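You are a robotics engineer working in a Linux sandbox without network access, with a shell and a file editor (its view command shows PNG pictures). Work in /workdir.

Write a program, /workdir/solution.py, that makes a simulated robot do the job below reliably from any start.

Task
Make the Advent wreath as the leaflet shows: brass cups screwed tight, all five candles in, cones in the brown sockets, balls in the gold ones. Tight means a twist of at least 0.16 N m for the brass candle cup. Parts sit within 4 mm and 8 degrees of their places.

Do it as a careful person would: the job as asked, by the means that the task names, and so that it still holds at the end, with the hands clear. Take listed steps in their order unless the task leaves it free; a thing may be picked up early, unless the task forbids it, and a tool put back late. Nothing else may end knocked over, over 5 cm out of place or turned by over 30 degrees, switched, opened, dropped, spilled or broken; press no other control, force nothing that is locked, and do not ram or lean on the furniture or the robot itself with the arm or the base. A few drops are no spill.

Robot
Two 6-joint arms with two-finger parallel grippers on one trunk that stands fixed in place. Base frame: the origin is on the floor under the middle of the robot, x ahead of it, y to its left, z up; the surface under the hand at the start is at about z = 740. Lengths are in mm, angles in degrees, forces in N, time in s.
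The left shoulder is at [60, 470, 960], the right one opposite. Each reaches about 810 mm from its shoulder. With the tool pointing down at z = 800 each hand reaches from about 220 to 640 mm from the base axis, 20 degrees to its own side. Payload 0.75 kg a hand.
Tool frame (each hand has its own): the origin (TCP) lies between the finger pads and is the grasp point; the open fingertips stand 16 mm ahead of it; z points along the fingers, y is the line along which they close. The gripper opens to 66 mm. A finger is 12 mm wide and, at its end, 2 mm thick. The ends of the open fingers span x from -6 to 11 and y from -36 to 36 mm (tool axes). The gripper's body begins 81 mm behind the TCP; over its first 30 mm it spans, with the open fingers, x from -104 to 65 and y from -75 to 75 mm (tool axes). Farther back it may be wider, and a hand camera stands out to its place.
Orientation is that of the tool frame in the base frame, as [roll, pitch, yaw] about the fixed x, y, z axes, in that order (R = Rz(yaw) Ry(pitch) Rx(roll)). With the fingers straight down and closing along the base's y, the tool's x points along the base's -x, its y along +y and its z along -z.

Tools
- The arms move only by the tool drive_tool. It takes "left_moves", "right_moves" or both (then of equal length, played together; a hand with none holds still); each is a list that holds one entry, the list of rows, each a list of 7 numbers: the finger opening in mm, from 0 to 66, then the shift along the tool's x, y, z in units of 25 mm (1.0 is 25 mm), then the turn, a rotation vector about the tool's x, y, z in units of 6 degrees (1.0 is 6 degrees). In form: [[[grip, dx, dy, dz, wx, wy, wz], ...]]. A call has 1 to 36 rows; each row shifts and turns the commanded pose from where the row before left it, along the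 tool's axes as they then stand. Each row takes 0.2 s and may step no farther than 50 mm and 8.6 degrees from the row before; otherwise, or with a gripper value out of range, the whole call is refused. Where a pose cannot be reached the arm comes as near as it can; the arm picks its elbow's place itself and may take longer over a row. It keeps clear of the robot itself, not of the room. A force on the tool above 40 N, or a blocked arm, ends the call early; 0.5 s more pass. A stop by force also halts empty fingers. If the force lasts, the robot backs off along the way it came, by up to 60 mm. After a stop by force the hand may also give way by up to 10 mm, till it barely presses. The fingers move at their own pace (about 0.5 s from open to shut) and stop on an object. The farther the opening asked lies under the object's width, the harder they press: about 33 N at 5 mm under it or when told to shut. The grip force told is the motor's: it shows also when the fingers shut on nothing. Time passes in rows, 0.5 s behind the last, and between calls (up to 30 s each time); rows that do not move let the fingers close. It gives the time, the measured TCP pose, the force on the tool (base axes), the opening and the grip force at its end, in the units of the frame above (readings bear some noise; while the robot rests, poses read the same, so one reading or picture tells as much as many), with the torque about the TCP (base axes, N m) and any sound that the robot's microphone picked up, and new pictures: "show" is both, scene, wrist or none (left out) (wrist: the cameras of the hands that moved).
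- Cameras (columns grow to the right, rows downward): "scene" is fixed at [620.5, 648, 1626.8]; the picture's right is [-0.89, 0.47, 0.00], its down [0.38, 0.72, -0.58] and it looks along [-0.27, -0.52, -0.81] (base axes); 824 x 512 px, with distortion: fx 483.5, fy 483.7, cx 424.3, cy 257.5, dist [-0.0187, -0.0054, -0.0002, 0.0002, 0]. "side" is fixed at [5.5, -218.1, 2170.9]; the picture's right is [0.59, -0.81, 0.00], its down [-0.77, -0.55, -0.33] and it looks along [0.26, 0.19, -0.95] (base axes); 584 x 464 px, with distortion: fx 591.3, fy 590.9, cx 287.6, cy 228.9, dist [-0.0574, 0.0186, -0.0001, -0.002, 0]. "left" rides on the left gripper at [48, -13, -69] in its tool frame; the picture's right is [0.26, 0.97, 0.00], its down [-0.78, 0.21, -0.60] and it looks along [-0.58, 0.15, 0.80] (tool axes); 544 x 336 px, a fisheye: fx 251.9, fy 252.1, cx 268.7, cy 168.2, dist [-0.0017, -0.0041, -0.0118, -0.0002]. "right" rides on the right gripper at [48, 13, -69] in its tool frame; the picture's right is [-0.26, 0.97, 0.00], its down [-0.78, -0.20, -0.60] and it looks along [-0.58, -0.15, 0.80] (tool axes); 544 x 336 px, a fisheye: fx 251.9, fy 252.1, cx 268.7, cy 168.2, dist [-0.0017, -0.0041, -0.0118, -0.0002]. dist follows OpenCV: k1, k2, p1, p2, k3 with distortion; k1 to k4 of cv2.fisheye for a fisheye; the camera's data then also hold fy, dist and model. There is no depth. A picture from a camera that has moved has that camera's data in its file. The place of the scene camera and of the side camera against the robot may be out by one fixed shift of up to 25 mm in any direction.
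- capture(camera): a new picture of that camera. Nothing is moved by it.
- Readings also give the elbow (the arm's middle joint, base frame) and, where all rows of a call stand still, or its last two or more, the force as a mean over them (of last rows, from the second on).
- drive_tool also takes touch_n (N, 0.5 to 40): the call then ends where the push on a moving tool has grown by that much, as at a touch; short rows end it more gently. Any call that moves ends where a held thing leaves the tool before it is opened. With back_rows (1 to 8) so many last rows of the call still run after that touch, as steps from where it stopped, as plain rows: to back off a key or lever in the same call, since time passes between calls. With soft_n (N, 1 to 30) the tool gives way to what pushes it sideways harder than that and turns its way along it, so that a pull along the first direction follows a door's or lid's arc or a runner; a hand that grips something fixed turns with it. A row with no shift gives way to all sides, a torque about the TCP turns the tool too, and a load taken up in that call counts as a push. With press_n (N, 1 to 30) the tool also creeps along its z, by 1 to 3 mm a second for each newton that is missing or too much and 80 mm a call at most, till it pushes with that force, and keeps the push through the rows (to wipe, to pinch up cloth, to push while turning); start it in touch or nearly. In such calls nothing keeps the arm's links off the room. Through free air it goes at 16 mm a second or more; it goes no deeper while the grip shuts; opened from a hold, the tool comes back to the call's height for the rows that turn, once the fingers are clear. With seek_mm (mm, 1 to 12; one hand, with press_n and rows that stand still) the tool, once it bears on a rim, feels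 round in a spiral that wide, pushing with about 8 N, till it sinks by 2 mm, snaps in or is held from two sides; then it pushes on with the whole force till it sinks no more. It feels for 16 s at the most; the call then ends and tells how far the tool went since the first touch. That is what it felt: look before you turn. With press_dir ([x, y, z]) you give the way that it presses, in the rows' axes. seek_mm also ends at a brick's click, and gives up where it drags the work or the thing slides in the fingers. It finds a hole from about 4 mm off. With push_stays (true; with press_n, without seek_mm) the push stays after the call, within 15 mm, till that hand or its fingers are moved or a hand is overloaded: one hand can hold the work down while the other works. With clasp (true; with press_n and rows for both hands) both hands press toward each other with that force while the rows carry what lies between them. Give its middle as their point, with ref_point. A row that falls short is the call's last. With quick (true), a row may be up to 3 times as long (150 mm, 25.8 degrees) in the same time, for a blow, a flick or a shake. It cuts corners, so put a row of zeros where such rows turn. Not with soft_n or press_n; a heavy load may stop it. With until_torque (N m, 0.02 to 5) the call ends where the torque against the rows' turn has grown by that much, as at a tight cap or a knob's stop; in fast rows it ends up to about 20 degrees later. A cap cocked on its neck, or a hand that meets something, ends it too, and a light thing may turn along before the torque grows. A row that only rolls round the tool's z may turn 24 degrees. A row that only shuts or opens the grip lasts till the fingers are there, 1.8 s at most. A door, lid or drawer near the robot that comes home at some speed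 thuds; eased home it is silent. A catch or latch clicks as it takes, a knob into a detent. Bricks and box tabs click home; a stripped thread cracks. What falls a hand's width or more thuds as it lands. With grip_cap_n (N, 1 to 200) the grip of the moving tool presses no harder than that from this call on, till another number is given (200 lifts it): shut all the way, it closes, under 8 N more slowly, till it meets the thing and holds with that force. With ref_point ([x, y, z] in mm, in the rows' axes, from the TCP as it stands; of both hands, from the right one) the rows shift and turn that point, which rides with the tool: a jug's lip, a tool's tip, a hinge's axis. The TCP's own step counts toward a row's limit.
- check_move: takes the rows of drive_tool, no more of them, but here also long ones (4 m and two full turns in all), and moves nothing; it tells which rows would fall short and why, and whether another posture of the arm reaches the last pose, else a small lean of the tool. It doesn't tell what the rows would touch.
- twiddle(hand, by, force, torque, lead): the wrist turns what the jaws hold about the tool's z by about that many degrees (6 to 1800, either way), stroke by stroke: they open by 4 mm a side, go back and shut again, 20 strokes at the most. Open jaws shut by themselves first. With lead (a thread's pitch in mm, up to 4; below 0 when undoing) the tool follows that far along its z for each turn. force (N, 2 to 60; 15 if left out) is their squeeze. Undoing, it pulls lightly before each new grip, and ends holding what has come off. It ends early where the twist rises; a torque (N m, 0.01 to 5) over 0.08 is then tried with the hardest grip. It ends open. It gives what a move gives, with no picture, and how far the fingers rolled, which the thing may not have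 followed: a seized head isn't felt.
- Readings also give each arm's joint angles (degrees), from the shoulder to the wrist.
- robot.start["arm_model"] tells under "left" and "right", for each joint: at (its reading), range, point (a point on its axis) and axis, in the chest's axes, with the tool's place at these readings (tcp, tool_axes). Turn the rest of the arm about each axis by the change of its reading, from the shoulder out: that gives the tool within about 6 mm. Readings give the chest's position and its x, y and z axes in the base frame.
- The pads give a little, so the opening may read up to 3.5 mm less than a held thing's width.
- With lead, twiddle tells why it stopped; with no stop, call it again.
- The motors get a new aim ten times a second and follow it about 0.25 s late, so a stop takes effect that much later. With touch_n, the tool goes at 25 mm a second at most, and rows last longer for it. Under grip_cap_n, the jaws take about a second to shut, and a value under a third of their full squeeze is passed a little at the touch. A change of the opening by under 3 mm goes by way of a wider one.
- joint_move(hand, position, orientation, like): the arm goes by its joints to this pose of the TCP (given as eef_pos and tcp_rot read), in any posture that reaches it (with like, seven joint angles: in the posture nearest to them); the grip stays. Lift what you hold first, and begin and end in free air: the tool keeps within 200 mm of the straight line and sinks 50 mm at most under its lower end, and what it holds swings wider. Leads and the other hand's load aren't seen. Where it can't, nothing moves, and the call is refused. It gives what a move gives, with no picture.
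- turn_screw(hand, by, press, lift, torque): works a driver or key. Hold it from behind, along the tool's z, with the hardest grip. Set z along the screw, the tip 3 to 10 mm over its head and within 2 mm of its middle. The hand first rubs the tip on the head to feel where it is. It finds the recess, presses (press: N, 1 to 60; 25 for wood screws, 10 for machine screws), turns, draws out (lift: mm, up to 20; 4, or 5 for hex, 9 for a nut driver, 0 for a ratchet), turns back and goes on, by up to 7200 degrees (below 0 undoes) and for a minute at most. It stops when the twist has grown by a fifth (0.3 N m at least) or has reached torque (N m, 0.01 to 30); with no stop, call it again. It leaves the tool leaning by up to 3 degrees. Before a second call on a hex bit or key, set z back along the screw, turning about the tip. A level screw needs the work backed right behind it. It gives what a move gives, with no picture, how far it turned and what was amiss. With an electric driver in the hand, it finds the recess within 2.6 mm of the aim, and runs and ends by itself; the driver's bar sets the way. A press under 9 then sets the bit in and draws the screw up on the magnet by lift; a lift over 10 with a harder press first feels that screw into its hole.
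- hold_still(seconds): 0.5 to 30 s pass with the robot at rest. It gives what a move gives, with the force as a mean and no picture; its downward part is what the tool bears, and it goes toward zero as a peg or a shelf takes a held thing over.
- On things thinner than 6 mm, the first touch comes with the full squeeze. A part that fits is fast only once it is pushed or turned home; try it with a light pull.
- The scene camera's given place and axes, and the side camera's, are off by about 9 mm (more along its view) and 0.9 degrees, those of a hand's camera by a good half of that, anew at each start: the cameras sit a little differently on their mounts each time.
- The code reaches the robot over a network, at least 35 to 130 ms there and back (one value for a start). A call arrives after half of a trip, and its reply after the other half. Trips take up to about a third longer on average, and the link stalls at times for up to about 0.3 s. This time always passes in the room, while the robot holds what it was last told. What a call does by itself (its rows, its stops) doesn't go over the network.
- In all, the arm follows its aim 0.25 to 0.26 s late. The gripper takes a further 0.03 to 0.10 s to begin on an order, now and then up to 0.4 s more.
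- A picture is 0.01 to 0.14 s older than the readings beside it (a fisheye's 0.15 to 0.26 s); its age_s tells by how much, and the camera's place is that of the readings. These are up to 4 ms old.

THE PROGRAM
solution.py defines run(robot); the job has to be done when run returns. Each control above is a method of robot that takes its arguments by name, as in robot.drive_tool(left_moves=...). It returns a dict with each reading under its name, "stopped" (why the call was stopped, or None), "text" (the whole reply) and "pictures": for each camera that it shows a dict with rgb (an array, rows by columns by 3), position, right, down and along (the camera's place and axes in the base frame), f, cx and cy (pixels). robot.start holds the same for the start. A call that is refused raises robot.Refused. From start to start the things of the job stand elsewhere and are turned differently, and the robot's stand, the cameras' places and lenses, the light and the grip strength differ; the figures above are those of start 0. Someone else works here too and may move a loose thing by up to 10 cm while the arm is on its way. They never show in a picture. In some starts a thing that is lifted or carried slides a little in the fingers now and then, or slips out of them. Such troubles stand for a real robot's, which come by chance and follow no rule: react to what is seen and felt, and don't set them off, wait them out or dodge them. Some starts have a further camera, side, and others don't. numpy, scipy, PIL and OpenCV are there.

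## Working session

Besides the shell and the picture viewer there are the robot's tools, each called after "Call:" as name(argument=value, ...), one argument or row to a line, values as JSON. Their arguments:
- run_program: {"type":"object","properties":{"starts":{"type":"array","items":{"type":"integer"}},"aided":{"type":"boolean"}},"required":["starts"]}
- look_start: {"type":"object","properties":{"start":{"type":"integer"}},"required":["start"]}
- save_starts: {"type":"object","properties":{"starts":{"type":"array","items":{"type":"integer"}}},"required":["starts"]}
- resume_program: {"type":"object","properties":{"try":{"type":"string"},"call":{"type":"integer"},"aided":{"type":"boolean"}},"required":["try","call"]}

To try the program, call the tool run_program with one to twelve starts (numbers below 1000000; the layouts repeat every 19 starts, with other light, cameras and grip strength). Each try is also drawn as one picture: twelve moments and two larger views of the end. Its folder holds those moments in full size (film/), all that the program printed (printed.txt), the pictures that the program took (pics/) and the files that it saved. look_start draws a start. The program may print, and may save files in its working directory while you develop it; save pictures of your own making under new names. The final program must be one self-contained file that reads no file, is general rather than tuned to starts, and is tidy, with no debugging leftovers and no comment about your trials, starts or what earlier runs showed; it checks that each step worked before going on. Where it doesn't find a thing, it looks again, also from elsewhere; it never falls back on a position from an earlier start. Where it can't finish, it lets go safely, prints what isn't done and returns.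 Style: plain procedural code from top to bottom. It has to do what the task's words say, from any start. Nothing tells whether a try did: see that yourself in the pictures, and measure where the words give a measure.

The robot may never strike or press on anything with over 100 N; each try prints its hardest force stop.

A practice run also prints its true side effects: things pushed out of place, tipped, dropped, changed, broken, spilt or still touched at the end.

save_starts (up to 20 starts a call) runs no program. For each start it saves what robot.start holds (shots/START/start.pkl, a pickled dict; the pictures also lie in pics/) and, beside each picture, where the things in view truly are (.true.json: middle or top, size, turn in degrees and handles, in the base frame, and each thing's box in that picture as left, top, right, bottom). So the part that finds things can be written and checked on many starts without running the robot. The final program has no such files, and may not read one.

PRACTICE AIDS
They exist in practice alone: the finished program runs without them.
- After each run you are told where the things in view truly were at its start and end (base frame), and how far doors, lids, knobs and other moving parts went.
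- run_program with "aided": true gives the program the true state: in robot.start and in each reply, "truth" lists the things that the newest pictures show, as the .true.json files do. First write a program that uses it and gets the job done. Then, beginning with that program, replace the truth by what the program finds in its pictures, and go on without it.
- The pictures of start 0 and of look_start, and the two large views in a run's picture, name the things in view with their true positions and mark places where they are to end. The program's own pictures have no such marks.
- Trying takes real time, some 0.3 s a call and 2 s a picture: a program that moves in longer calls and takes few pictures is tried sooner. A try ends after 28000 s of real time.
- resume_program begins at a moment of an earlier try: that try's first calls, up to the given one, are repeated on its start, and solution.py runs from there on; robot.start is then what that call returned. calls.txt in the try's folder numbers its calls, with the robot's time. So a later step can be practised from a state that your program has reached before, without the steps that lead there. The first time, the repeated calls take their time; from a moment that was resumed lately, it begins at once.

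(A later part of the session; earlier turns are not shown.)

Call:
run_program(
  starts=[320,321,322,323,324,325,326,327,328,329,304,310],
  aided=true,
)

```text
start 320: the program ran to its end; ended at 1012 s after 670 calls; force stops 0; side effects: none; picture: runs/029_start320/film.png
truly, at the start (base frame, mm): fir wreath ring middle [427.0, -62.0, 759.0], turned -92.0 degrees; red candle middle [525.0, -294.0, 821.0], turned -93.0 degrees; pine cone pick middle [297.0, 155.0, 775.0], turned -175.0 degrees; gold ball pick middle [414.0, 149.0, 774.0], turned 21.0 degrees; red candle middle [522.0, -350.0, 821.0], turned -93.0 degrees; pine cone pick middle [502.0, 153.0, 775.0], turned -51.0 degrees; gold ball pick middle [618.0, 285.0, 773.0], turned 178.0 degrees; red candle middle [518.0, -406.0, 821.0], turned -93.0 degrees; pine cone pick middle [419.0, 422.0, 775.0], turned -113.0 degrees; gold ball pick middle [598.0, 158.0, 774.0], turned -100.0 degrees; red candle middle [515.0, -462.0, 821.0], turned -93.0 degrees; pine cone pick middle [297.0, 433.0, 775.0], turned 92.0 degrees; gold ball pick middle [495.0, 405.0, 774.0], turned 21.0 degrees; white pillar candle middle [430.0, -307.0, 790.0], turned -14.0 degrees; brass candle cup middle [293.0, -437.0, 758.0], turned -146.0 degrees; brass candle cup middle [245.0, -363.0, 758.0], turned 56.0 degrees
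truly, at the end (base frame, mm): fir wreath ring middle [438.0, -57.0, 759.0], turned -76.0 degrees; red candle middle [525.0, -294.0, 821.0], turned -93.0 degrees; pine cone pick middle [297.0, 155.0, 775.0], turned -175.0 degrees; gold ball pick middle [414.0, 149.0, 774.0], turned 21.0 degrees; red candle middle [522.0, -350.0, 821.0], turned -93.0 degrees; pine cone pick middle [502.0, 153.0, 775.0], turned -51.0 degrees; gold ball pick middle [618.0, 285.0, 773.0], turned 178.0 degrees; red candle middle [518.0, -406.0, 821.0], turned -93.0 degrees; pine cone pick middle [419.0, 422.0, 775.0], turned -113.0 degrees; gold ball pick middle [598.0, 158.0, 774.0], turned -100.0 degrees; red candle middle [515.0, -462.0, 821.0], turned -93.0 degrees; pine cone pick middle [297.0, 433.0, 775.0], turned 92.0 degrees; gold ball pick middle [495.0, 405.0, 774.0], turned 21.0 degrees; white pillar candle middle [437.0, -57.0, 801.0], turned 9.0 degrees; brass candle cup middle [374.0, -161.0, 780.0], turned -83.0 degrees; brass candle cup middle [542.0, -121.0, 780.0], turned -25.0 degrees
Not done: cones in the brown sockets (4 missing)
Not done: balls in the gold sockets (4 missing)
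Not done: red candles in the cups (4 missing)

start 321: the program ran to its end; ended at 957 s after 640 calls; force stops 0; side effects: none; picture: runs/029_start321/film.png
truly, at the start (base frame, mm): fir wreath ring middle [439.0, -51.0, 759.0], turned -91.0 degrees; red candle middle [525.0, -271.0, 821.0], turned -90.0 degrees; pine cone pick middle [484.0, 210.0, 775.0], turned -121.0 degrees; gold ball pick middle [224.0, 193.0, 774.0], turned 97.0 degrees; red candle middle [525.0, -327.0, 821.0], turned -90.0 degrees; pine cone pick middle [402.0, 173.0, 775.0], turned -23.0 degrees; gold ball pick middle [662.0, 300.0, 773.0], turned 78.0 degrees; red candle middle [525.0, -383.0, 821.0], turned -90.0 degrees; pine cone pick middle [580.0, 168.0, 775.0], turned 95.0 degrees; gold ball pick middle [396.0, 409.0, 774.0], turned 47.0 degrees; red candle middle [525.0, -439.0, 821.0], turned -90.0 degrees; pine cone pick middle [330.0, 451.0, 775.0], turned 107.0 degrees; gold ball pick middle [586.0, 246.0, 774.0], turned -122.0 degrees; white pillar candle middle [402.0, -498.0, 790.0], turned -7.0 degrees; brass candle cup middle [355.0, -272.0, 758.0], turned 70.0 degrees; brass candle cup middle [281.0, -308.0, 758.0], turned -143.0 degrees
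truly, at the end (base frame, mm): fir wreath ring middle [448.0, -55.0, 759.0], turned -80.0 degrees; red candle middle [525.0, -271.0, 821.0], turned -90.0 degrees; pine cone pick middle [484.0, 210.0, 775.0], turned -121.0 degrees; gold ball pick middle [224.0, 193.0, 774.0], turned 97.0 degrees; red candle middle [525.0, -327.0, 821.0], turned -90.0 degrees; pine cone pick middle [402.0, 173.0, 775.0], turned -23.0 degrees; gold ball pick middle [662.0, 300.0, 773.0], turned 78.0 degrees; red candle middle [525.0, -383.0, 821.0], turned -90.0 degrees; pine cone pick middle [580.0, 168.0, 775.0], turned 95.0 degrees; gold ball pick middle [396.0, 409.0, 774.0], turned 47.0 degrees; red candle middle [525.0, -439.0, 821.0], turned -90.0 degrees; pine cone pick middle [330.0, 451.0, 775.0], turned 107.0 degrees; gold ball pick middle [586.0, 246.0, 774.0], turned -122.0 degrees; white pillar candle middle [448.0, -55.0, 801.0], turned 45.0 degrees; brass candle cup middle [548.0, -126.0, 780.0], turned -156.0 degrees; brass candle cup middle [518.0, 44.0, 780.0], turned 141.0 degrees
Not done: cones in the brown sockets (4 missing)
Not done: balls in the gold sockets (4 missing)
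Not done: red candles in the cups (4 missing)

start 322: the program ran to its end; ended at 962 s after 661 calls; force stops 0; side effects: none; picture: runs/029_start322/film.png
truly, at the start (base frame, mm): fir wreath ring middle [417.0, -66.0, 759.0], turned -92.0 degrees; red candle middle [525.0, -286.0, 821.0], turned -93.0 degrees; pine cone pick middle [292.0, 159.0, 775.0], turned -174.0 degrees; gold ball pick middle [421.0, 166.0, 774.0], turned -22.0 degrees; red candle middle [522.0, -342.0, 821.0], turned -93.0 degrees; pine cone pick middle [547.0, 409.0, 775.0], turned -99.0 degrees; gold ball pick middle [269.0, 418.0, 773.0], turned 81.0 degrees; red candle middle [519.0, -398.0, 821.0], turned -93.0 degrees; pine cone pick middle [486.0, 423.0, 775.0], turned -19.0 degrees; gold ball pick middle [613.0, 357.0, 774.0], turned -59.0 degrees; red candle middle [515.0, -454.0, 821.0], turned -93.0 degrees; pine cone pick middle [648.0, 231.0, 775.0], turned -62.0 degrees; gold ball pick middle [494.0, 173.0, 774.0], turned 93.0 degrees; white pillar candle middle [439.0, -413.0, 790.0], turned 99.0 degrees; brass candle cup middle [399.0, -496.0, 758.0], turned -72.0 degrees; brass candle cup middle [429.0, -273.0, 758.0], turned 81.0 degrees
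truly, at the end (base frame, mm): fir wreath ring middle [424.0, -61.0, 759.0], turned -76.0 degrees; red candle middle [525.0, -286.0, 821.0], turned -93.0 degrees; pine cone pick middle [292.0, 159.0, 775.0], turned -174.0 degrees; gold ball pick middle [421.0, 166.0, 774.0], turned -22.0 degrees; red candle middle [522.0, -342.0, 821.0], turned -93.0 degrees; pine cone pick middle [547.0, 409.0, 775.0], turned -99.0 degrees; gold ball pick middle [269.0, 418.0, 773.0], turned 81.0 degrees; red candle middle [519.0, -398.0, 821.0], turned -93.0 degrees; pine cone pick middle [486.0, 423.0, 775.0], turned -19.0 degrees; gold ball pick middle [613.0, 357.0, 774.0], turned -59.0 degrees; red candle middle [515.0, -454.0, 821.0], turned -93.0 degrees; pine cone pick middle [648.0, 231.0, 775.0], turned -62.0 degrees; gold ball pick middle [494.0, 173.0, 774.0], turned 93.0 degrees; white pillar candle middle [424.0, -61.0, 801.0], turned 140.0 degrees; brass candle cup middle [362.0, -166.0, 780.0], turned -50.0 degrees; brass candle cup middle [486.0, 44.0, 780.0], turned 156.0 degrees
Not done: cones in the brown sockets (4 missing)
Not done: balls in the gold sockets (4 missing)
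Not done: red candles in the cups (4 missing)

start 323: the program ran to its end; ended at 1017 s after 691 calls; force stops 0; side effects: none; picture: runs/029_start323/film.png
truly, at the start (base frame, mm): fir wreath ring middle [392.0, 12.0, 759.0], turned -179.0 degrees; red candle middle [484.0, -238.0, 821.0], turned -89.0 degrees; pine cone pick middle [226.0, 222.0, 775.0], turned 143.0 degrees; gold ball pick middle [571.0, 417.0, 774.0], turned 174.0 degrees; red candle middle [484.0, -294.0, 821.0], turned -89.0 degrees; pine cone pick middle [267.0, 460.0, 775.0], turned 140.0 degrees; gold ball pick middle [470.0, 220.0, 773.0], turned 137.0 degrees; red candle middle [485.0, -350.0, 821.0], turned -89.0 degrees; pine cone pick middle [430.0, 461.0, 775.0], turned 76.0 degrees; gold ball pick middle [491.0, 511.0, 774.0], turned 16.0 degrees; red candle middle [485.0, -406.0, 821.0], turned -89.0 degrees; pine cone pick middle [351.0, 249.0, 775.0], turned -166.0 degrees; gold ball pick middle [586.0, 323.0, 774.0], turned 10.0 degrees; white pillar candle middle [379.0, -416.0, 790.0], turned 177.0 degrees; brass candle cup middle [407.0, -284.0, 758.0], turned 174.0 degrees; brass candle cup middle [213.0, -312.0, 758.0], turned 160.0 degrees
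truly, at the end (base frame, mm): fir wreath ring middle [387.0, 15.0, 759.0], turned 178.0 degrees; red candle middle [484.0, -238.0, 821.0], turned -89.0 degrees; pine cone pick middle [226.0, 222.0, 775.0], turned 143.0 degrees; gold ball pick middle [571.0, 417.0, 774.0], turned 174.0 degrees; red candle middle [484.0, -294.0, 821.0], turned -89.0 degrees; pine cone pick middle [267.0, 460.0, 775.0], turned 140.0 degrees; gold ball pick middle [470.0, 220.0, 773.0], turned 137.0 degrees; red candle middle [485.0, -350.0, 821.0], turned -89.0 degrees; pine cone pick middle [430.0, 461.0, 775.0], turned 76.0 degrees; gold ball pick middle [491.0, 511.0, 774.0], turned 16.0 degrees; red candle middle [485.0, -406.0, 821.0], turned -89.0 degrees; pine cone pick middle [351.0, 249.0, 775.0], turned -166.0 degrees; gold ball pick middle [586.0, 323.0, 774.0], turned 10.0 degrees; white pillar candle middle [386.0, 15.0, 801.0], turned 32.0 degrees; brass candle cup middle [298.0, -69.0, 780.0], turned 81.0 degrees; brass candle cup middle [475.0, 98.0, 780.0], turned -77.0 degrees
Not done: cones in the brown sockets (4 missing)
Not done: balls in the gold sockets (4 missing)
Not done: red candles in the cups (4 missing)

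start 324: the program ran to its end; ended at 1068 s after 715 calls; force stops 0; side effects: none; picture: runs/029_start324/film.png
truly, at the start (base frame, mm): fir wreath ring middle [373.0, -17.0, 759.0], turned -90.0 degrees; red candle middle [514.0, -253.0, 821.0], turned -86.0 degrees; pine cone pick middle [456.0, 272.0, 775.0], turned -110.0 degrees; gold ball pick middle [258.0, 209.0, 774.0], turned -5.0 degrees; red candle middle [517.0, -309.0, 821.0], turned -86.0 degrees; pine cone pick middle [572.0, 394.0, 775.0], turned -78.0 degrees; gold ball pick middle [362.0, 184.0, 773.0], turned 106.0 degrees; red candle middle [521.0, -365.0, 821.0], turned -86.0 degrees; pine cone pick middle [587.0, 319.0, 775.0], turned -31.0 degrees; gold ball pick middle [234.0, 465.0, 774.0], turned 49.0 degrees; red candle middle [524.0, -421.0, 821.0], turned -86.0 degrees; pine cone pick middle [356.0, 427.0, 775.0], turned 16.0 degrees; gold ball pick middle [483.0, 196.0, 774.0], turned -138.0 degrees; white pillar candle middle [389.0, -481.0, 790.0], turned -91.0 degrees; brass candle cup middle [239.0, -235.0, 758.0], turned -5.0 degrees; brass candle cup middle [344.0, -350.0, 758.0], turned -170.0 degrees
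truly, at the end (base frame, mm): fir wreath ring middle [384.0, -11.0, 759.0], turned -87.0 degrees; red candle middle [514.0, -253.0, 821.0], turned -86.0 degrees; pine cone pick middle [456.0, 272.0, 775.0], turned -110.0 degrees; gold ball pick middle [258.0, 209.0, 774.0], turned -5.0 degrees; red candle middle [517.0, -309.0, 821.0], turned -86.0 degrees; pine cone pick middle [572.0, 394.0, 775.0], turned -78.0 degrees; gold ball pick middle [362.0, 184.0, 773.0], turned 106.0 degrees; red candle middle [521.0, -365.0, 821.0], turned -86.0 degrees; pine cone pick middle [587.0, 319.0, 775.0], turned -31.0 degrees; gold ball pick middle [234.0, 465.0, 774.0], turned 49.0 degrees; red candle middle [524.0, -421.0, 821.0], turned -86.0 degrees; pine cone pick middle [356.0, 427.0, 775.0], turned 16.0 degrees; gold ball pick middle [483.0, 196.0, 774.0], turned -138.0 degrees; white pillar candle middle [383.0, -11.0, 801.0], turned -138.0 degrees; brass candle cup middle [294.0, 71.0, 780.0], turned -92.0 degrees; brass candle cup middle [302.0, -102.0, 780.0], turned -47.0 degrees
Not done: cones in the brown sockets (4 missing)
Not done: balls in the gold sockets (4 missing)
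Not done: red candles in the cups (4 missing)

start 325: the program ran to its end; ended at 1498 s after 1033 calls; force stops 0; side effects: none; picture: runs/029_start325/film.png
truly, at the start (base frame, mm): fir wreath ring middle [426.0, -64.0, 759.0], turned -91.0 degrees; red candle middle [503.0, -277.0, 821.0], turned -85.0 degrees; pine cone pick middle [404.0, 160.0, 775.0], turned -141.0 degrees; gold ball pick middle [427.0, 407.0, 774.0], turned -91.0 degrees; red candle middle [508.0, -333.0, 821.0], turned -85.0 degrees; pine cone pick middle [536.0, 272.0, 775.0], turned -176.0 degrees; gold ball pick middle [571.0, 153.0, 773.0], turned 131.0 degrees; red candle middle [513.0, -389.0, 821.0], turned -85.0 degrees; pine cone pick middle [593.0, 298.0, 775.0], turned 10.0 degrees; gold ball pick middle [304.0, 212.0, 773.0], turned -105.0 degrees; red candle middle [518.0, -445.0, 821.0], turned -85.0 degrees; pine cone pick middle [506.0, 349.0, 775.0], turned 179.0 degrees; gold ball pick middle [491.0, 162.0, 774.0], turned -74.0 degrees; white pillar candle middle [667.0, -452.0, 790.0], turned -30.0 degrees; brass candle cup middle [342.0, -311.0, 758.0], turned -165.0 degrees; brass candle cup middle [356.0, -524.0, 758.0], turned 45.0 degrees
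truly, at the end (base frame, mm): fir wreath ring middle [373.0, -100.0, 759.0], turned -74.0 degrees; red candle middle [503.0, -277.0, 821.0], turned -85.0 degrees; pine cone pick middle [404.0, 160.0, 775.0], turned -141.0 degrees; gold ball pick middle [427.0, 407.0, 774.0], turned -91.0 degrees; red candle middle [508.0, -333.0, 821.0], turned -85.0 degrees; pine cone pick middle [536.0, 272.0, 775.0], turned -176.0 degrees; gold ball pick middle [571.0, 153.0, 773.0], turned 131.0 degrees; red candle middle [513.0, -389.0, 821.0], turned -85.0 degrees; pine cone pick middle [593.0, 298.0, 775.0], turned 10.0 degrees; gold ball pick middle [304.0, 212.0, 773.0], turned -105.0 degrees; red candle middle [518.0, -445.0, 821.0], turned -85.0 degrees; pine cone pick middle [506.0, 349.0, 775.0], turned 179.0 degrees; gold ball pick middle [491.0, 162.0, 774.0], turned -74.0 degrees; white pillar candle middle [374.0, -100.0, 801.0], turned 17.0 degrees; brass candle cup middle [256.0, -238.0, 758.0], turned -24.0 degrees; brass candle cup middle [390.0, -468.0, 758.0], turned 89.0 degrees
Trouble: the fingers did not close well on a cup
Trouble: the fingers did not close well on a cup
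Trouble: the fingers did not close well on a cup
Trouble: the fingers did not close well on a cup
Trouble: the fingers did not close well on a cup
Trouble: the fingers did not close well on a cup
Trouble: the fingers did not close well on a cup
Not done: brass cups screwed tight (3 missing)
Not done: cones in the brown sockets (4 missing)
Not done: balls in the gold sockets (4 missing)
Not done: red candles in the cups (4 missing)

start 326: the program ran to its end; ended at 1068 s after 686 calls; force stops 0; side effects: none; picture: runs/029_start326/film.png
truly, at the start (base frame, mm): fir wreath ring middle [426.0, -67.0, 759.0], turned -91.0 degrees; red candle middle [522.0, -272.0, 821.0], turned -88.0 degrees; pine cone pick middle [656.0, 313.0, 775.0], turned -60.0 degrees; gold ball pick middle [568.0, 160.0, 774.0], turned -44.0 degrees; red candle middle [523.0, -328.0, 821.0], turned -88.0 degrees; pine cone pick middle [464.0, 143.0, 775.0], turned 12.0 degrees; gold ball pick middle [293.0, 160.0, 773.0], turned -133.0 degrees; red candle middle [525.0, -384.0, 821.0], turned -88.0 degrees; pine cone pick middle [296.0, 450.0, 775.0], turned -17.0 degrees; gold ball pick middle [682.0, 238.0, 774.0], turned 5.0 degrees; red candle middle [527.0, -440.0, 821.0], turned -88.0 degrees; pine cone pick middle [578.0, 302.0, 775.0], turned -41.0 degrees; gold ball pick middle [275.0, 385.0, 774.0], turned 180.0 degrees; white pillar candle middle [610.0, -386.0, 790.0], turned 49.0 degrees; brass candle cup middle [347.0, -437.0, 758.0], turned -7.0 degrees; brass candle cup middle [417.0, -362.0, 758.0], turned -137.0 degrees
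truly, at the end (base frame, mm): fir wreath ring middle [429.0, -66.0, 759.0], turned -75.0 degrees; red candle middle [522.0, -272.0, 821.0], turned -88.0 degrees; pine cone pick middle [656.0, 313.0, 775.0], turned -60.0 degrees; gold ball pick middle [568.0, 160.0, 774.0], turned -44.0 degrees; red candle middle [523.0, -328.0, 821.0], turned -88.0 degrees; pine cone pick middle [464.0, 143.0, 775.0], turned 12.0 degrees; gold ball pick middle [293.0, 160.0, 773.0], turned -133.0 degrees; red candle middle [525.0, -384.0, 821.0], turned -88.0 degrees; pine cone pick middle [296.0, 450.0, 775.0], turned -17.0 degrees; gold ball pick middle [682.0, 238.0, 774.0], turned 5.0 degrees; red candle middle [527.0, -440.0, 821.0], turned -88.0 degrees; pine cone pick middle [578.0, 302.0, 775.0], turned -41.0 degrees; gold ball pick middle [275.0, 385.0, 774.0], turned 180.0 degrees; white pillar candle middle [429.0, -67.0, 801.0], turned 88.0 degrees; brass candle cup middle [490.0, 39.0, 780.0], turned 162.0 degrees; brass candle cup middle [368.0, -172.0, 780.0], turned 82.0 degrees
Trouble: a cup is not where it was thought to be
Not done: cones in the brown sockets (4 missing)
Not done: balls in the gold sockets (4 missing)
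Not done: red candles in the cups (4 missing)

start 327: the program ran to its end; ended at 978 s after 695 calls; force stops 0; side effects: none; picture: runs/029_start327/film.png
truly, at the start (base frame, mm): fir wreath ring middle [409.0, -50.0, 759.0], turned -88.0 degrees; red candle middle [516.0, -271.0, 821.0], turned -89.0 degrees; pine cone pick middle [628.0, 382.0, 775.0], turned -143.0 degrees; gold ball pick middle [346.0, 409.0, 774.0], turned -84.0 degrees; red candle middle [517.0, -327.0, 821.0], turned -89.0 degrees; pine cone pick middle [321.0, 180.0, 775.0], turned -87.0 degrees; gold ball pick middle [592.0, 208.0, 773.0], turned -127.0 degrees; red candle middle [518.0, -383.0, 821.0], turned -89.0 degrees; pine cone pick middle [229.0, 353.0, 775.0], turned 110.0 degrees; gold ball pick middle [650.0, 303.0, 774.0], turned -72.0 degrees; red candle middle [519.0, -439.0, 821.0], turned -89.0 degrees; pine cone pick middle [510.0, 167.0, 775.0], turned 1.0 degrees; gold ball pick middle [505.0, 240.0, 779.0], turned -90.0 degrees; white pillar candle middle [397.0, -422.0, 790.0], turned -47.0 degrees; brass candle cup middle [276.0, -478.0, 758.0], turned -30.0 degrees; brass candle cup middle [613.0, -323.0, 758.0], turned 150.0 degrees
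truly, at the end (base frame, mm): fir wreath ring middle [412.0, -51.0, 759.0], turned -83.0 degrees; red candle middle [516.0, -271.0, 821.0], turned -89.0 degrees; pine cone pick middle [628.0, 382.0, 775.0], turned -143.0 degrees; gold ball pick middle [346.0, 409.0, 774.0], turned -84.0 degrees; red candle middle [517.0, -327.0, 821.0], turned -89.0 degrees; pine cone pick middle [321.0, 180.0, 775.0], turned -87.0 degrees; gold ball pick middle [592.0, 208.0, 773.0], turned -127.0 degrees; red candle middle [518.0, -383.0, 821.0], turned -89.0 degrees; pine cone pick middle [229.0, 353.0, 775.0], turned 110.0 degrees; gold ball pick middle [650.0, 303.0, 774.0], turned -72.0 degrees; red candle middle [519.0, -439.0, 821.0], turned -89.0 degrees; pine cone pick middle [510.0, 167.0, 775.0], turned 1.0 degrees; gold ball pick middle [505.0, 240.0, 779.0], turned -90.0 degrees; white pillar candle middle [412.0, -51.0, 801.0], turned -6.0 degrees; brass candle cup middle [508.0, -125.0, 780.0], turned 14.0 degrees; brass candle cup middle [337.0, -147.0, 780.0], turned -160.0 degrees
Trouble: a part slipped out of the right hand
Trouble: a part slipped out of the right hand
Not done: cones in the brown sockets (4 missing)
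Not done: balls in the gold sockets (4 missing)
Not done: red candles in the cups (4 missing)

start 328: the program ran to its end; ended at 976 s after 641 calls; force stops 0; side effects: none; picture: runs/029_start328/film.png
truly, at the start (base frame, mm): fir wreath ring middle [409.0, -99.0, 759.0], turned -93.0 degrees; red candle middle [523.0, -326.0, 821.0], turned -90.0 degrees; pine cone pick middle [522.0, 344.0, 775.0], turned -93.0 degrees; gold ball pick middle [453.0, 329.0, 774.0], turned -2.0 degrees; red candle middle [524.0, -382.0, 821.0], turned -90.0 degrees; pine cone pick middle [380.0, 110.0, 775.0], turned -4.0 degrees; gold ball pick middle [317.0, 132.0, 753.0], turned 64.0 degrees; red candle middle [524.0, -438.0, 821.0], turned -90.0 degrees; pine cone pick middle [339.0, 391.0, 775.0], turned 122.0 degrees; gold ball pick middle [602.0, 152.0, 774.0], turned 135.0 degrees; red candle middle [524.0, -494.0, 821.0], turned -90.0 degrees; pine cone pick middle [328.0, 330.0, 775.0], turned 87.0 degrees; gold ball pick middle [612.0, 261.0, 774.0], turned 6.0 degrees; white pillar candle middle [289.0, -610.0, 790.0], turned 62.0 degrees; brass candle cup middle [314.0, -317.0, 758.0], turned 107.0 degrees; brass candle cup middle [398.0, -604.0, 758.0], turned -92.0 degrees
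truly, at the end (base frame, mm): fir wreath ring middle [413.0, -86.0, 759.0], turned -76.0 degrees; red candle middle [523.0, -326.0, 821.0], turned -90.0 degrees; pine cone pick middle [522.0, 344.0, 775.0], turned -93.0 degrees; gold ball pick middle [453.0, 329.0, 774.0], turned -2.0 degrees; red candle middle [524.0, -382.0, 821.0], turned -90.0 degrees; pine cone pick middle [380.0, 110.0, 775.0], turned -4.0 degrees; gold ball pick middle [317.0, 132.0, 753.0], turned 64.0 degrees; red candle middle [524.0, -438.0, 821.0], turned -90.0 degrees; pine cone pick middle [339.0, 391.0, 775.0], turned 122.0 degrees; gold ball pick middle [602.0, 152.0, 774.0], turned 135.0 degrees; red candle middle [524.0, -494.0, 821.0], turned -90.0 degrees; pine cone pick middle [328.0, 330.0, 775.0], turned 87.0 degrees; gold ball pick middle [612.0, 261.0, 774.0], turned 6.0 degrees; white pillar candle middle [413.0, -86.0, 801.0], turned 133.0 degrees; brass candle cup middle [477.0, 18.0, 780.0], turned -165.0 degrees; brass candle cup middle [309.0, -23.0, 780.0], turned 12.0 degrees
Trouble: a part slipped out of the right hand
Trouble: a part slipped out of the right hand
Not done: cones in the brown sockets (4 missing)
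Not done: balls in the gold sockets (4 missing)
Not done: red candles in the cups (4 missing)

start 329: the program ran to its end; ended at 1078 s after 716 calls; force stops 0; side effects: none; picture: runs/029_start329/film.png
truly, at the start (base frame, mm): fir wreath ring middle [352.0, -9.0, 759.0], turned -89.0 degrees; red candle middle [492.0, -261.0, 821.0], turned -98.0 degrees; pine cone pick middle [257.0, 513.0, 775.0], turned -157.0 degrees; gold ball pick middle [477.0, 511.0, 774.0], turned 92.0 degrees; red candle middle [484.0, -316.0, 821.0], turned -98.0 degrees; pine cone pick middle [344.0, 485.0, 775.0], turned 147.0 degrees; gold ball pick middle [292.0, 230.0, 773.0], turned -171.0 degrees; red candle middle [476.0, -372.0, 821.0], turned -98.0 degrees; pine cone pick middle [444.0, 186.0, 775.0], turned -91.0 degrees; gold ball pick middle [383.0, 194.0, 774.0], turned 31.0 degrees; red candle middle [469.0, -427.0, 821.0], turned -98.0 degrees; pine cone pick middle [597.0, 417.0, 775.0], turned 33.0 degrees; gold ball pick middle [481.0, 288.0, 774.0], turned -8.0 degrees; white pillar candle middle [366.0, -406.0, 790.0], turned -65.0 degrees; brass candle cup middle [393.0, -275.0, 758.0], turned -172.0 degrees; brass candle cup middle [216.0, -405.0, 758.0], turned -160.0 degrees
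truly, at the end (base frame, mm): fir wreath ring middle [359.0, -4.0, 759.0], turned -85.0 degrees; red candle middle [492.0, -261.0, 821.0], turned -98.0 degrees; pine cone pick middle [257.0, 513.0, 775.0], turned -157.0 degrees; gold ball pick middle [477.0, 511.0, 774.0], turned 92.0 degrees; red candle middle [484.0, -316.0, 821.0], turned -98.0 degrees; pine cone pick middle [344.0, 485.0, 775.0], turned 147.0 degrees; gold ball pick middle [292.0, 230.0, 773.0], turned -171.0 degrees; red candle middle [476.0, -372.0, 821.0], turned -98.0 degrees; pine cone pick middle [444.0, 186.0, 775.0], turned -91.0 degrees; gold ball pick middle [383.0, 194.0, 774.0], turned 31.0 degrees; red candle middle [469.0, -427.0, 821.0], turned -98.0 degrees; pine cone pick middle [597.0, 417.0, 775.0], turned 33.0 degrees; gold ball pick middle [481.0, 288.0, 774.0], turned -8.0 degrees; white pillar candle middle [359.0, -4.0, 801.0], turned -23.0 degrees; brass candle cup middle [452.0, -83.0, 780.0], turned 129.0 degrees; brass candle cup middle [437.0, 89.0, 780.0], turned -169.0 degrees
Trouble: a part slipped out of the right hand
Trouble: a part slipped out of the right hand
Trouble: a part slipped out of the right hand
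Not done: cones in the brown sockets (4 missing)
Not done: balls in the gold sockets (4 missing)
Not done: red candles in the cups (4 missing)

start 304: the program ran to its end; ended at 1030 s after 703 calls; force stops 0; side effects: none; picture: runs/029_start304/film.png
truly, at the start (base frame, mm): fir wreath ring middle [392.0, 12.0, 759.0], turned -179.0 degrees; red candle middle [484.0, -238.0, 821.0], turned -89.0 degrees; pine cone pick middle [226.0, 222.0, 775.0], turned 143.0 degrees; gold ball pick middle [571.0, 417.0, 774.0], turned 174.0 degrees; red candle middle [484.0, -294.0, 821.0], turned -89.0 degrees; pine cone pick middle [267.0, 460.0, 775.0], turned 140.0 degrees; gold ball pick middle [470.0, 220.0, 773.0], turned 137.0 degrees; red candle middle [485.0, -350.0, 821.0], turned -89.0 degrees; pine cone pick middle [430.0, 461.0, 775.0], turned 76.0 degrees; gold ball pick middle [491.0, 511.0, 774.0], turned 16.0 degrees; red candle middle [485.0, -406.0, 821.0], turned -89.0 degrees; pine cone pick middle [351.0, 249.0, 775.0], turned -166.0 degrees; gold ball pick middle [586.0, 323.0, 774.0], turned 10.0 degrees; white pillar candle middle [379.0, -416.0, 790.0], turned 177.0 degrees; brass candle cup middle [407.0, -284.0, 758.0], turned 174.0 degrees; brass candle cup middle [213.0, -312.0, 758.0], turned 160.0 degrees
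truly, at the end (base frame, mm): fir wreath ring middle [393.0, 14.0, 759.0], turned 177.0 degrees; red candle middle [484.0, -238.0, 821.0], turned -89.0 degrees; pine cone pick middle [226.0, 222.0, 775.0], turned 143.0 degrees; gold ball pick middle [571.0, 417.0, 774.0], turned 174.0 degrees; red candle middle [484.0, -294.0, 821.0], turned -89.0 degrees; pine cone pick middle [267.0, 460.0, 775.0], turned 140.0 degrees; gold ball pick middle [470.0, 220.0, 773.0], turned 137.0 degrees; red candle middle [485.0, -350.0, 821.0], turned -89.0 degrees; pine cone pick middle [430.0, 461.0, 775.0], turned 76.0 degrees; gold ball pick middle [491.0, 511.0, 774.0], turned 16.0 degrees; red candle middle [485.0, -406.0, 821.0], turned -89.0 degrees; pine cone pick middle [351.0, 249.0, 775.0], turned -166.0 degrees; gold ball pick middle [586.0, 323.0, 774.0], turned 10.0 degrees; white pillar candle middle [393.0, 15.0, 801.0], turned -79.0 degrees; brass candle cup middle [474.0, -76.0, 780.0], turned -8.0 degrees; brass candle cup middle [311.0, 105.0, 780.0], turned -85.0 degrees
Trouble: a part slipped out of the right hand
Trouble: a part slipped out of the left hand
Not done: cones in the brown sockets (4 missing)
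Not done: balls in the gold sockets (4 missing)
Not done: red candles in the cups (4 missing)

start 310: the program ran to its end; ended at 1198 s after 757 calls; force stops 0; side effects: none; picture: runs/029_start310/film.png
truly, at the start (base frame, mm): fir wreath ring middle [352.0, -9.0, 759.0], turned -89.0 degrees; red candle middle [492.0, -261.0, 821.0], turned -98.0 degrees; pine cone pick middle [257.0, 513.0, 775.0], turned -157.0 degrees; gold ball pick middle [477.0, 511.0, 774.0], turned 92.0 degrees; red candle middle [484.0, -316.0, 821.0], turned -98.0 degrees; pine cone pick middle [344.0, 485.0, 775.0], turned 147.0 degrees; gold ball pick middle [292.0, 230.0, 773.0], turned -171.0 degrees; red candle middle [476.0, -372.0, 821.0], turned -98.0 degrees; pine cone pick middle [444.0, 186.0, 775.0], turned -91.0 degrees; gold ball pick middle [383.0, 194.0, 774.0], turned 31.0 degrees; red candle middle [469.0, -427.0, 821.0], turned -98.0 degrees; pine cone pick middle [597.0, 417.0, 775.0], turned 33.0 degrees; gold ball pick middle [481.0, 288.0, 774.0], turned -8.0 degrees; white pillar candle middle [366.0, -406.0, 790.0], turned -65.0 degrees; brass candle cup middle [393.0, -275.0, 758.0], turned -172.0 degrees; brass candle cup middle [216.0, -405.0, 758.0], turned -160.0 degrees
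truly, at the end (base frame, mm): fir wreath ring middle [353.0, -7.0, 759.0], turned -89.0 degrees; red candle middle [492.0, -261.0, 821.0], turned -98.0 degrees; pine cone pick middle [257.0, 513.0, 775.0], turned -157.0 degrees; gold ball pick middle [477.0, 511.0, 774.0], turned 92.0 degrees; red candle middle [484.0, -316.0, 821.0], turned -98.0 degrees; pine cone pick middle [344.0, 485.0, 775.0], turned 147.0 degrees; gold ball pick middle [292.0, 230.0, 773.0], turned -171.0 degrees; red candle middle [476.0, -372.0, 821.0], turned -98.0 degrees; pine cone pick middle [444.0, 186.0, 775.0], turned -91.0 degrees; gold ball pick middle [383.0, 194.0, 774.0], turned 31.0 degrees; red candle middle [469.0, -427.0, 821.0], turned -98.0 degrees; pine cone pick middle [597.0, 417.0, 775.0], turned 33.0 degrees; gold ball pick middle [481.0, 288.0, 774.0], turned -8.0 degrees; white pillar candle middle [353.0, -7.0, 801.0], turned -20.0 degrees; brass candle cup middle [268.0, -94.0, 780.0], turned -152.0 degrees; brass candle cup middle [216.0, -405.0, 758.0], turned -160.0 degrees
Trouble: a part slipped out of the right hand
Trouble: a part slipped out of the right hand
Trouble: a cup is not where it was thought to be
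Trouble: a cup is not where it was thought to be
Trouble: a cup is not where it was thought to be
Trouble: a cup is not where it was thought to be
Trouble: a cup is not where it was thought to be
Trouble: a part slipped out of the right hand
Not done: brass cups screwed tight (2 missing)
Not done: cones in the brown sockets (4 missing)
Not done: balls in the gold sockets (4 missing)
Not done: red candles in the cups (4 missing)
```

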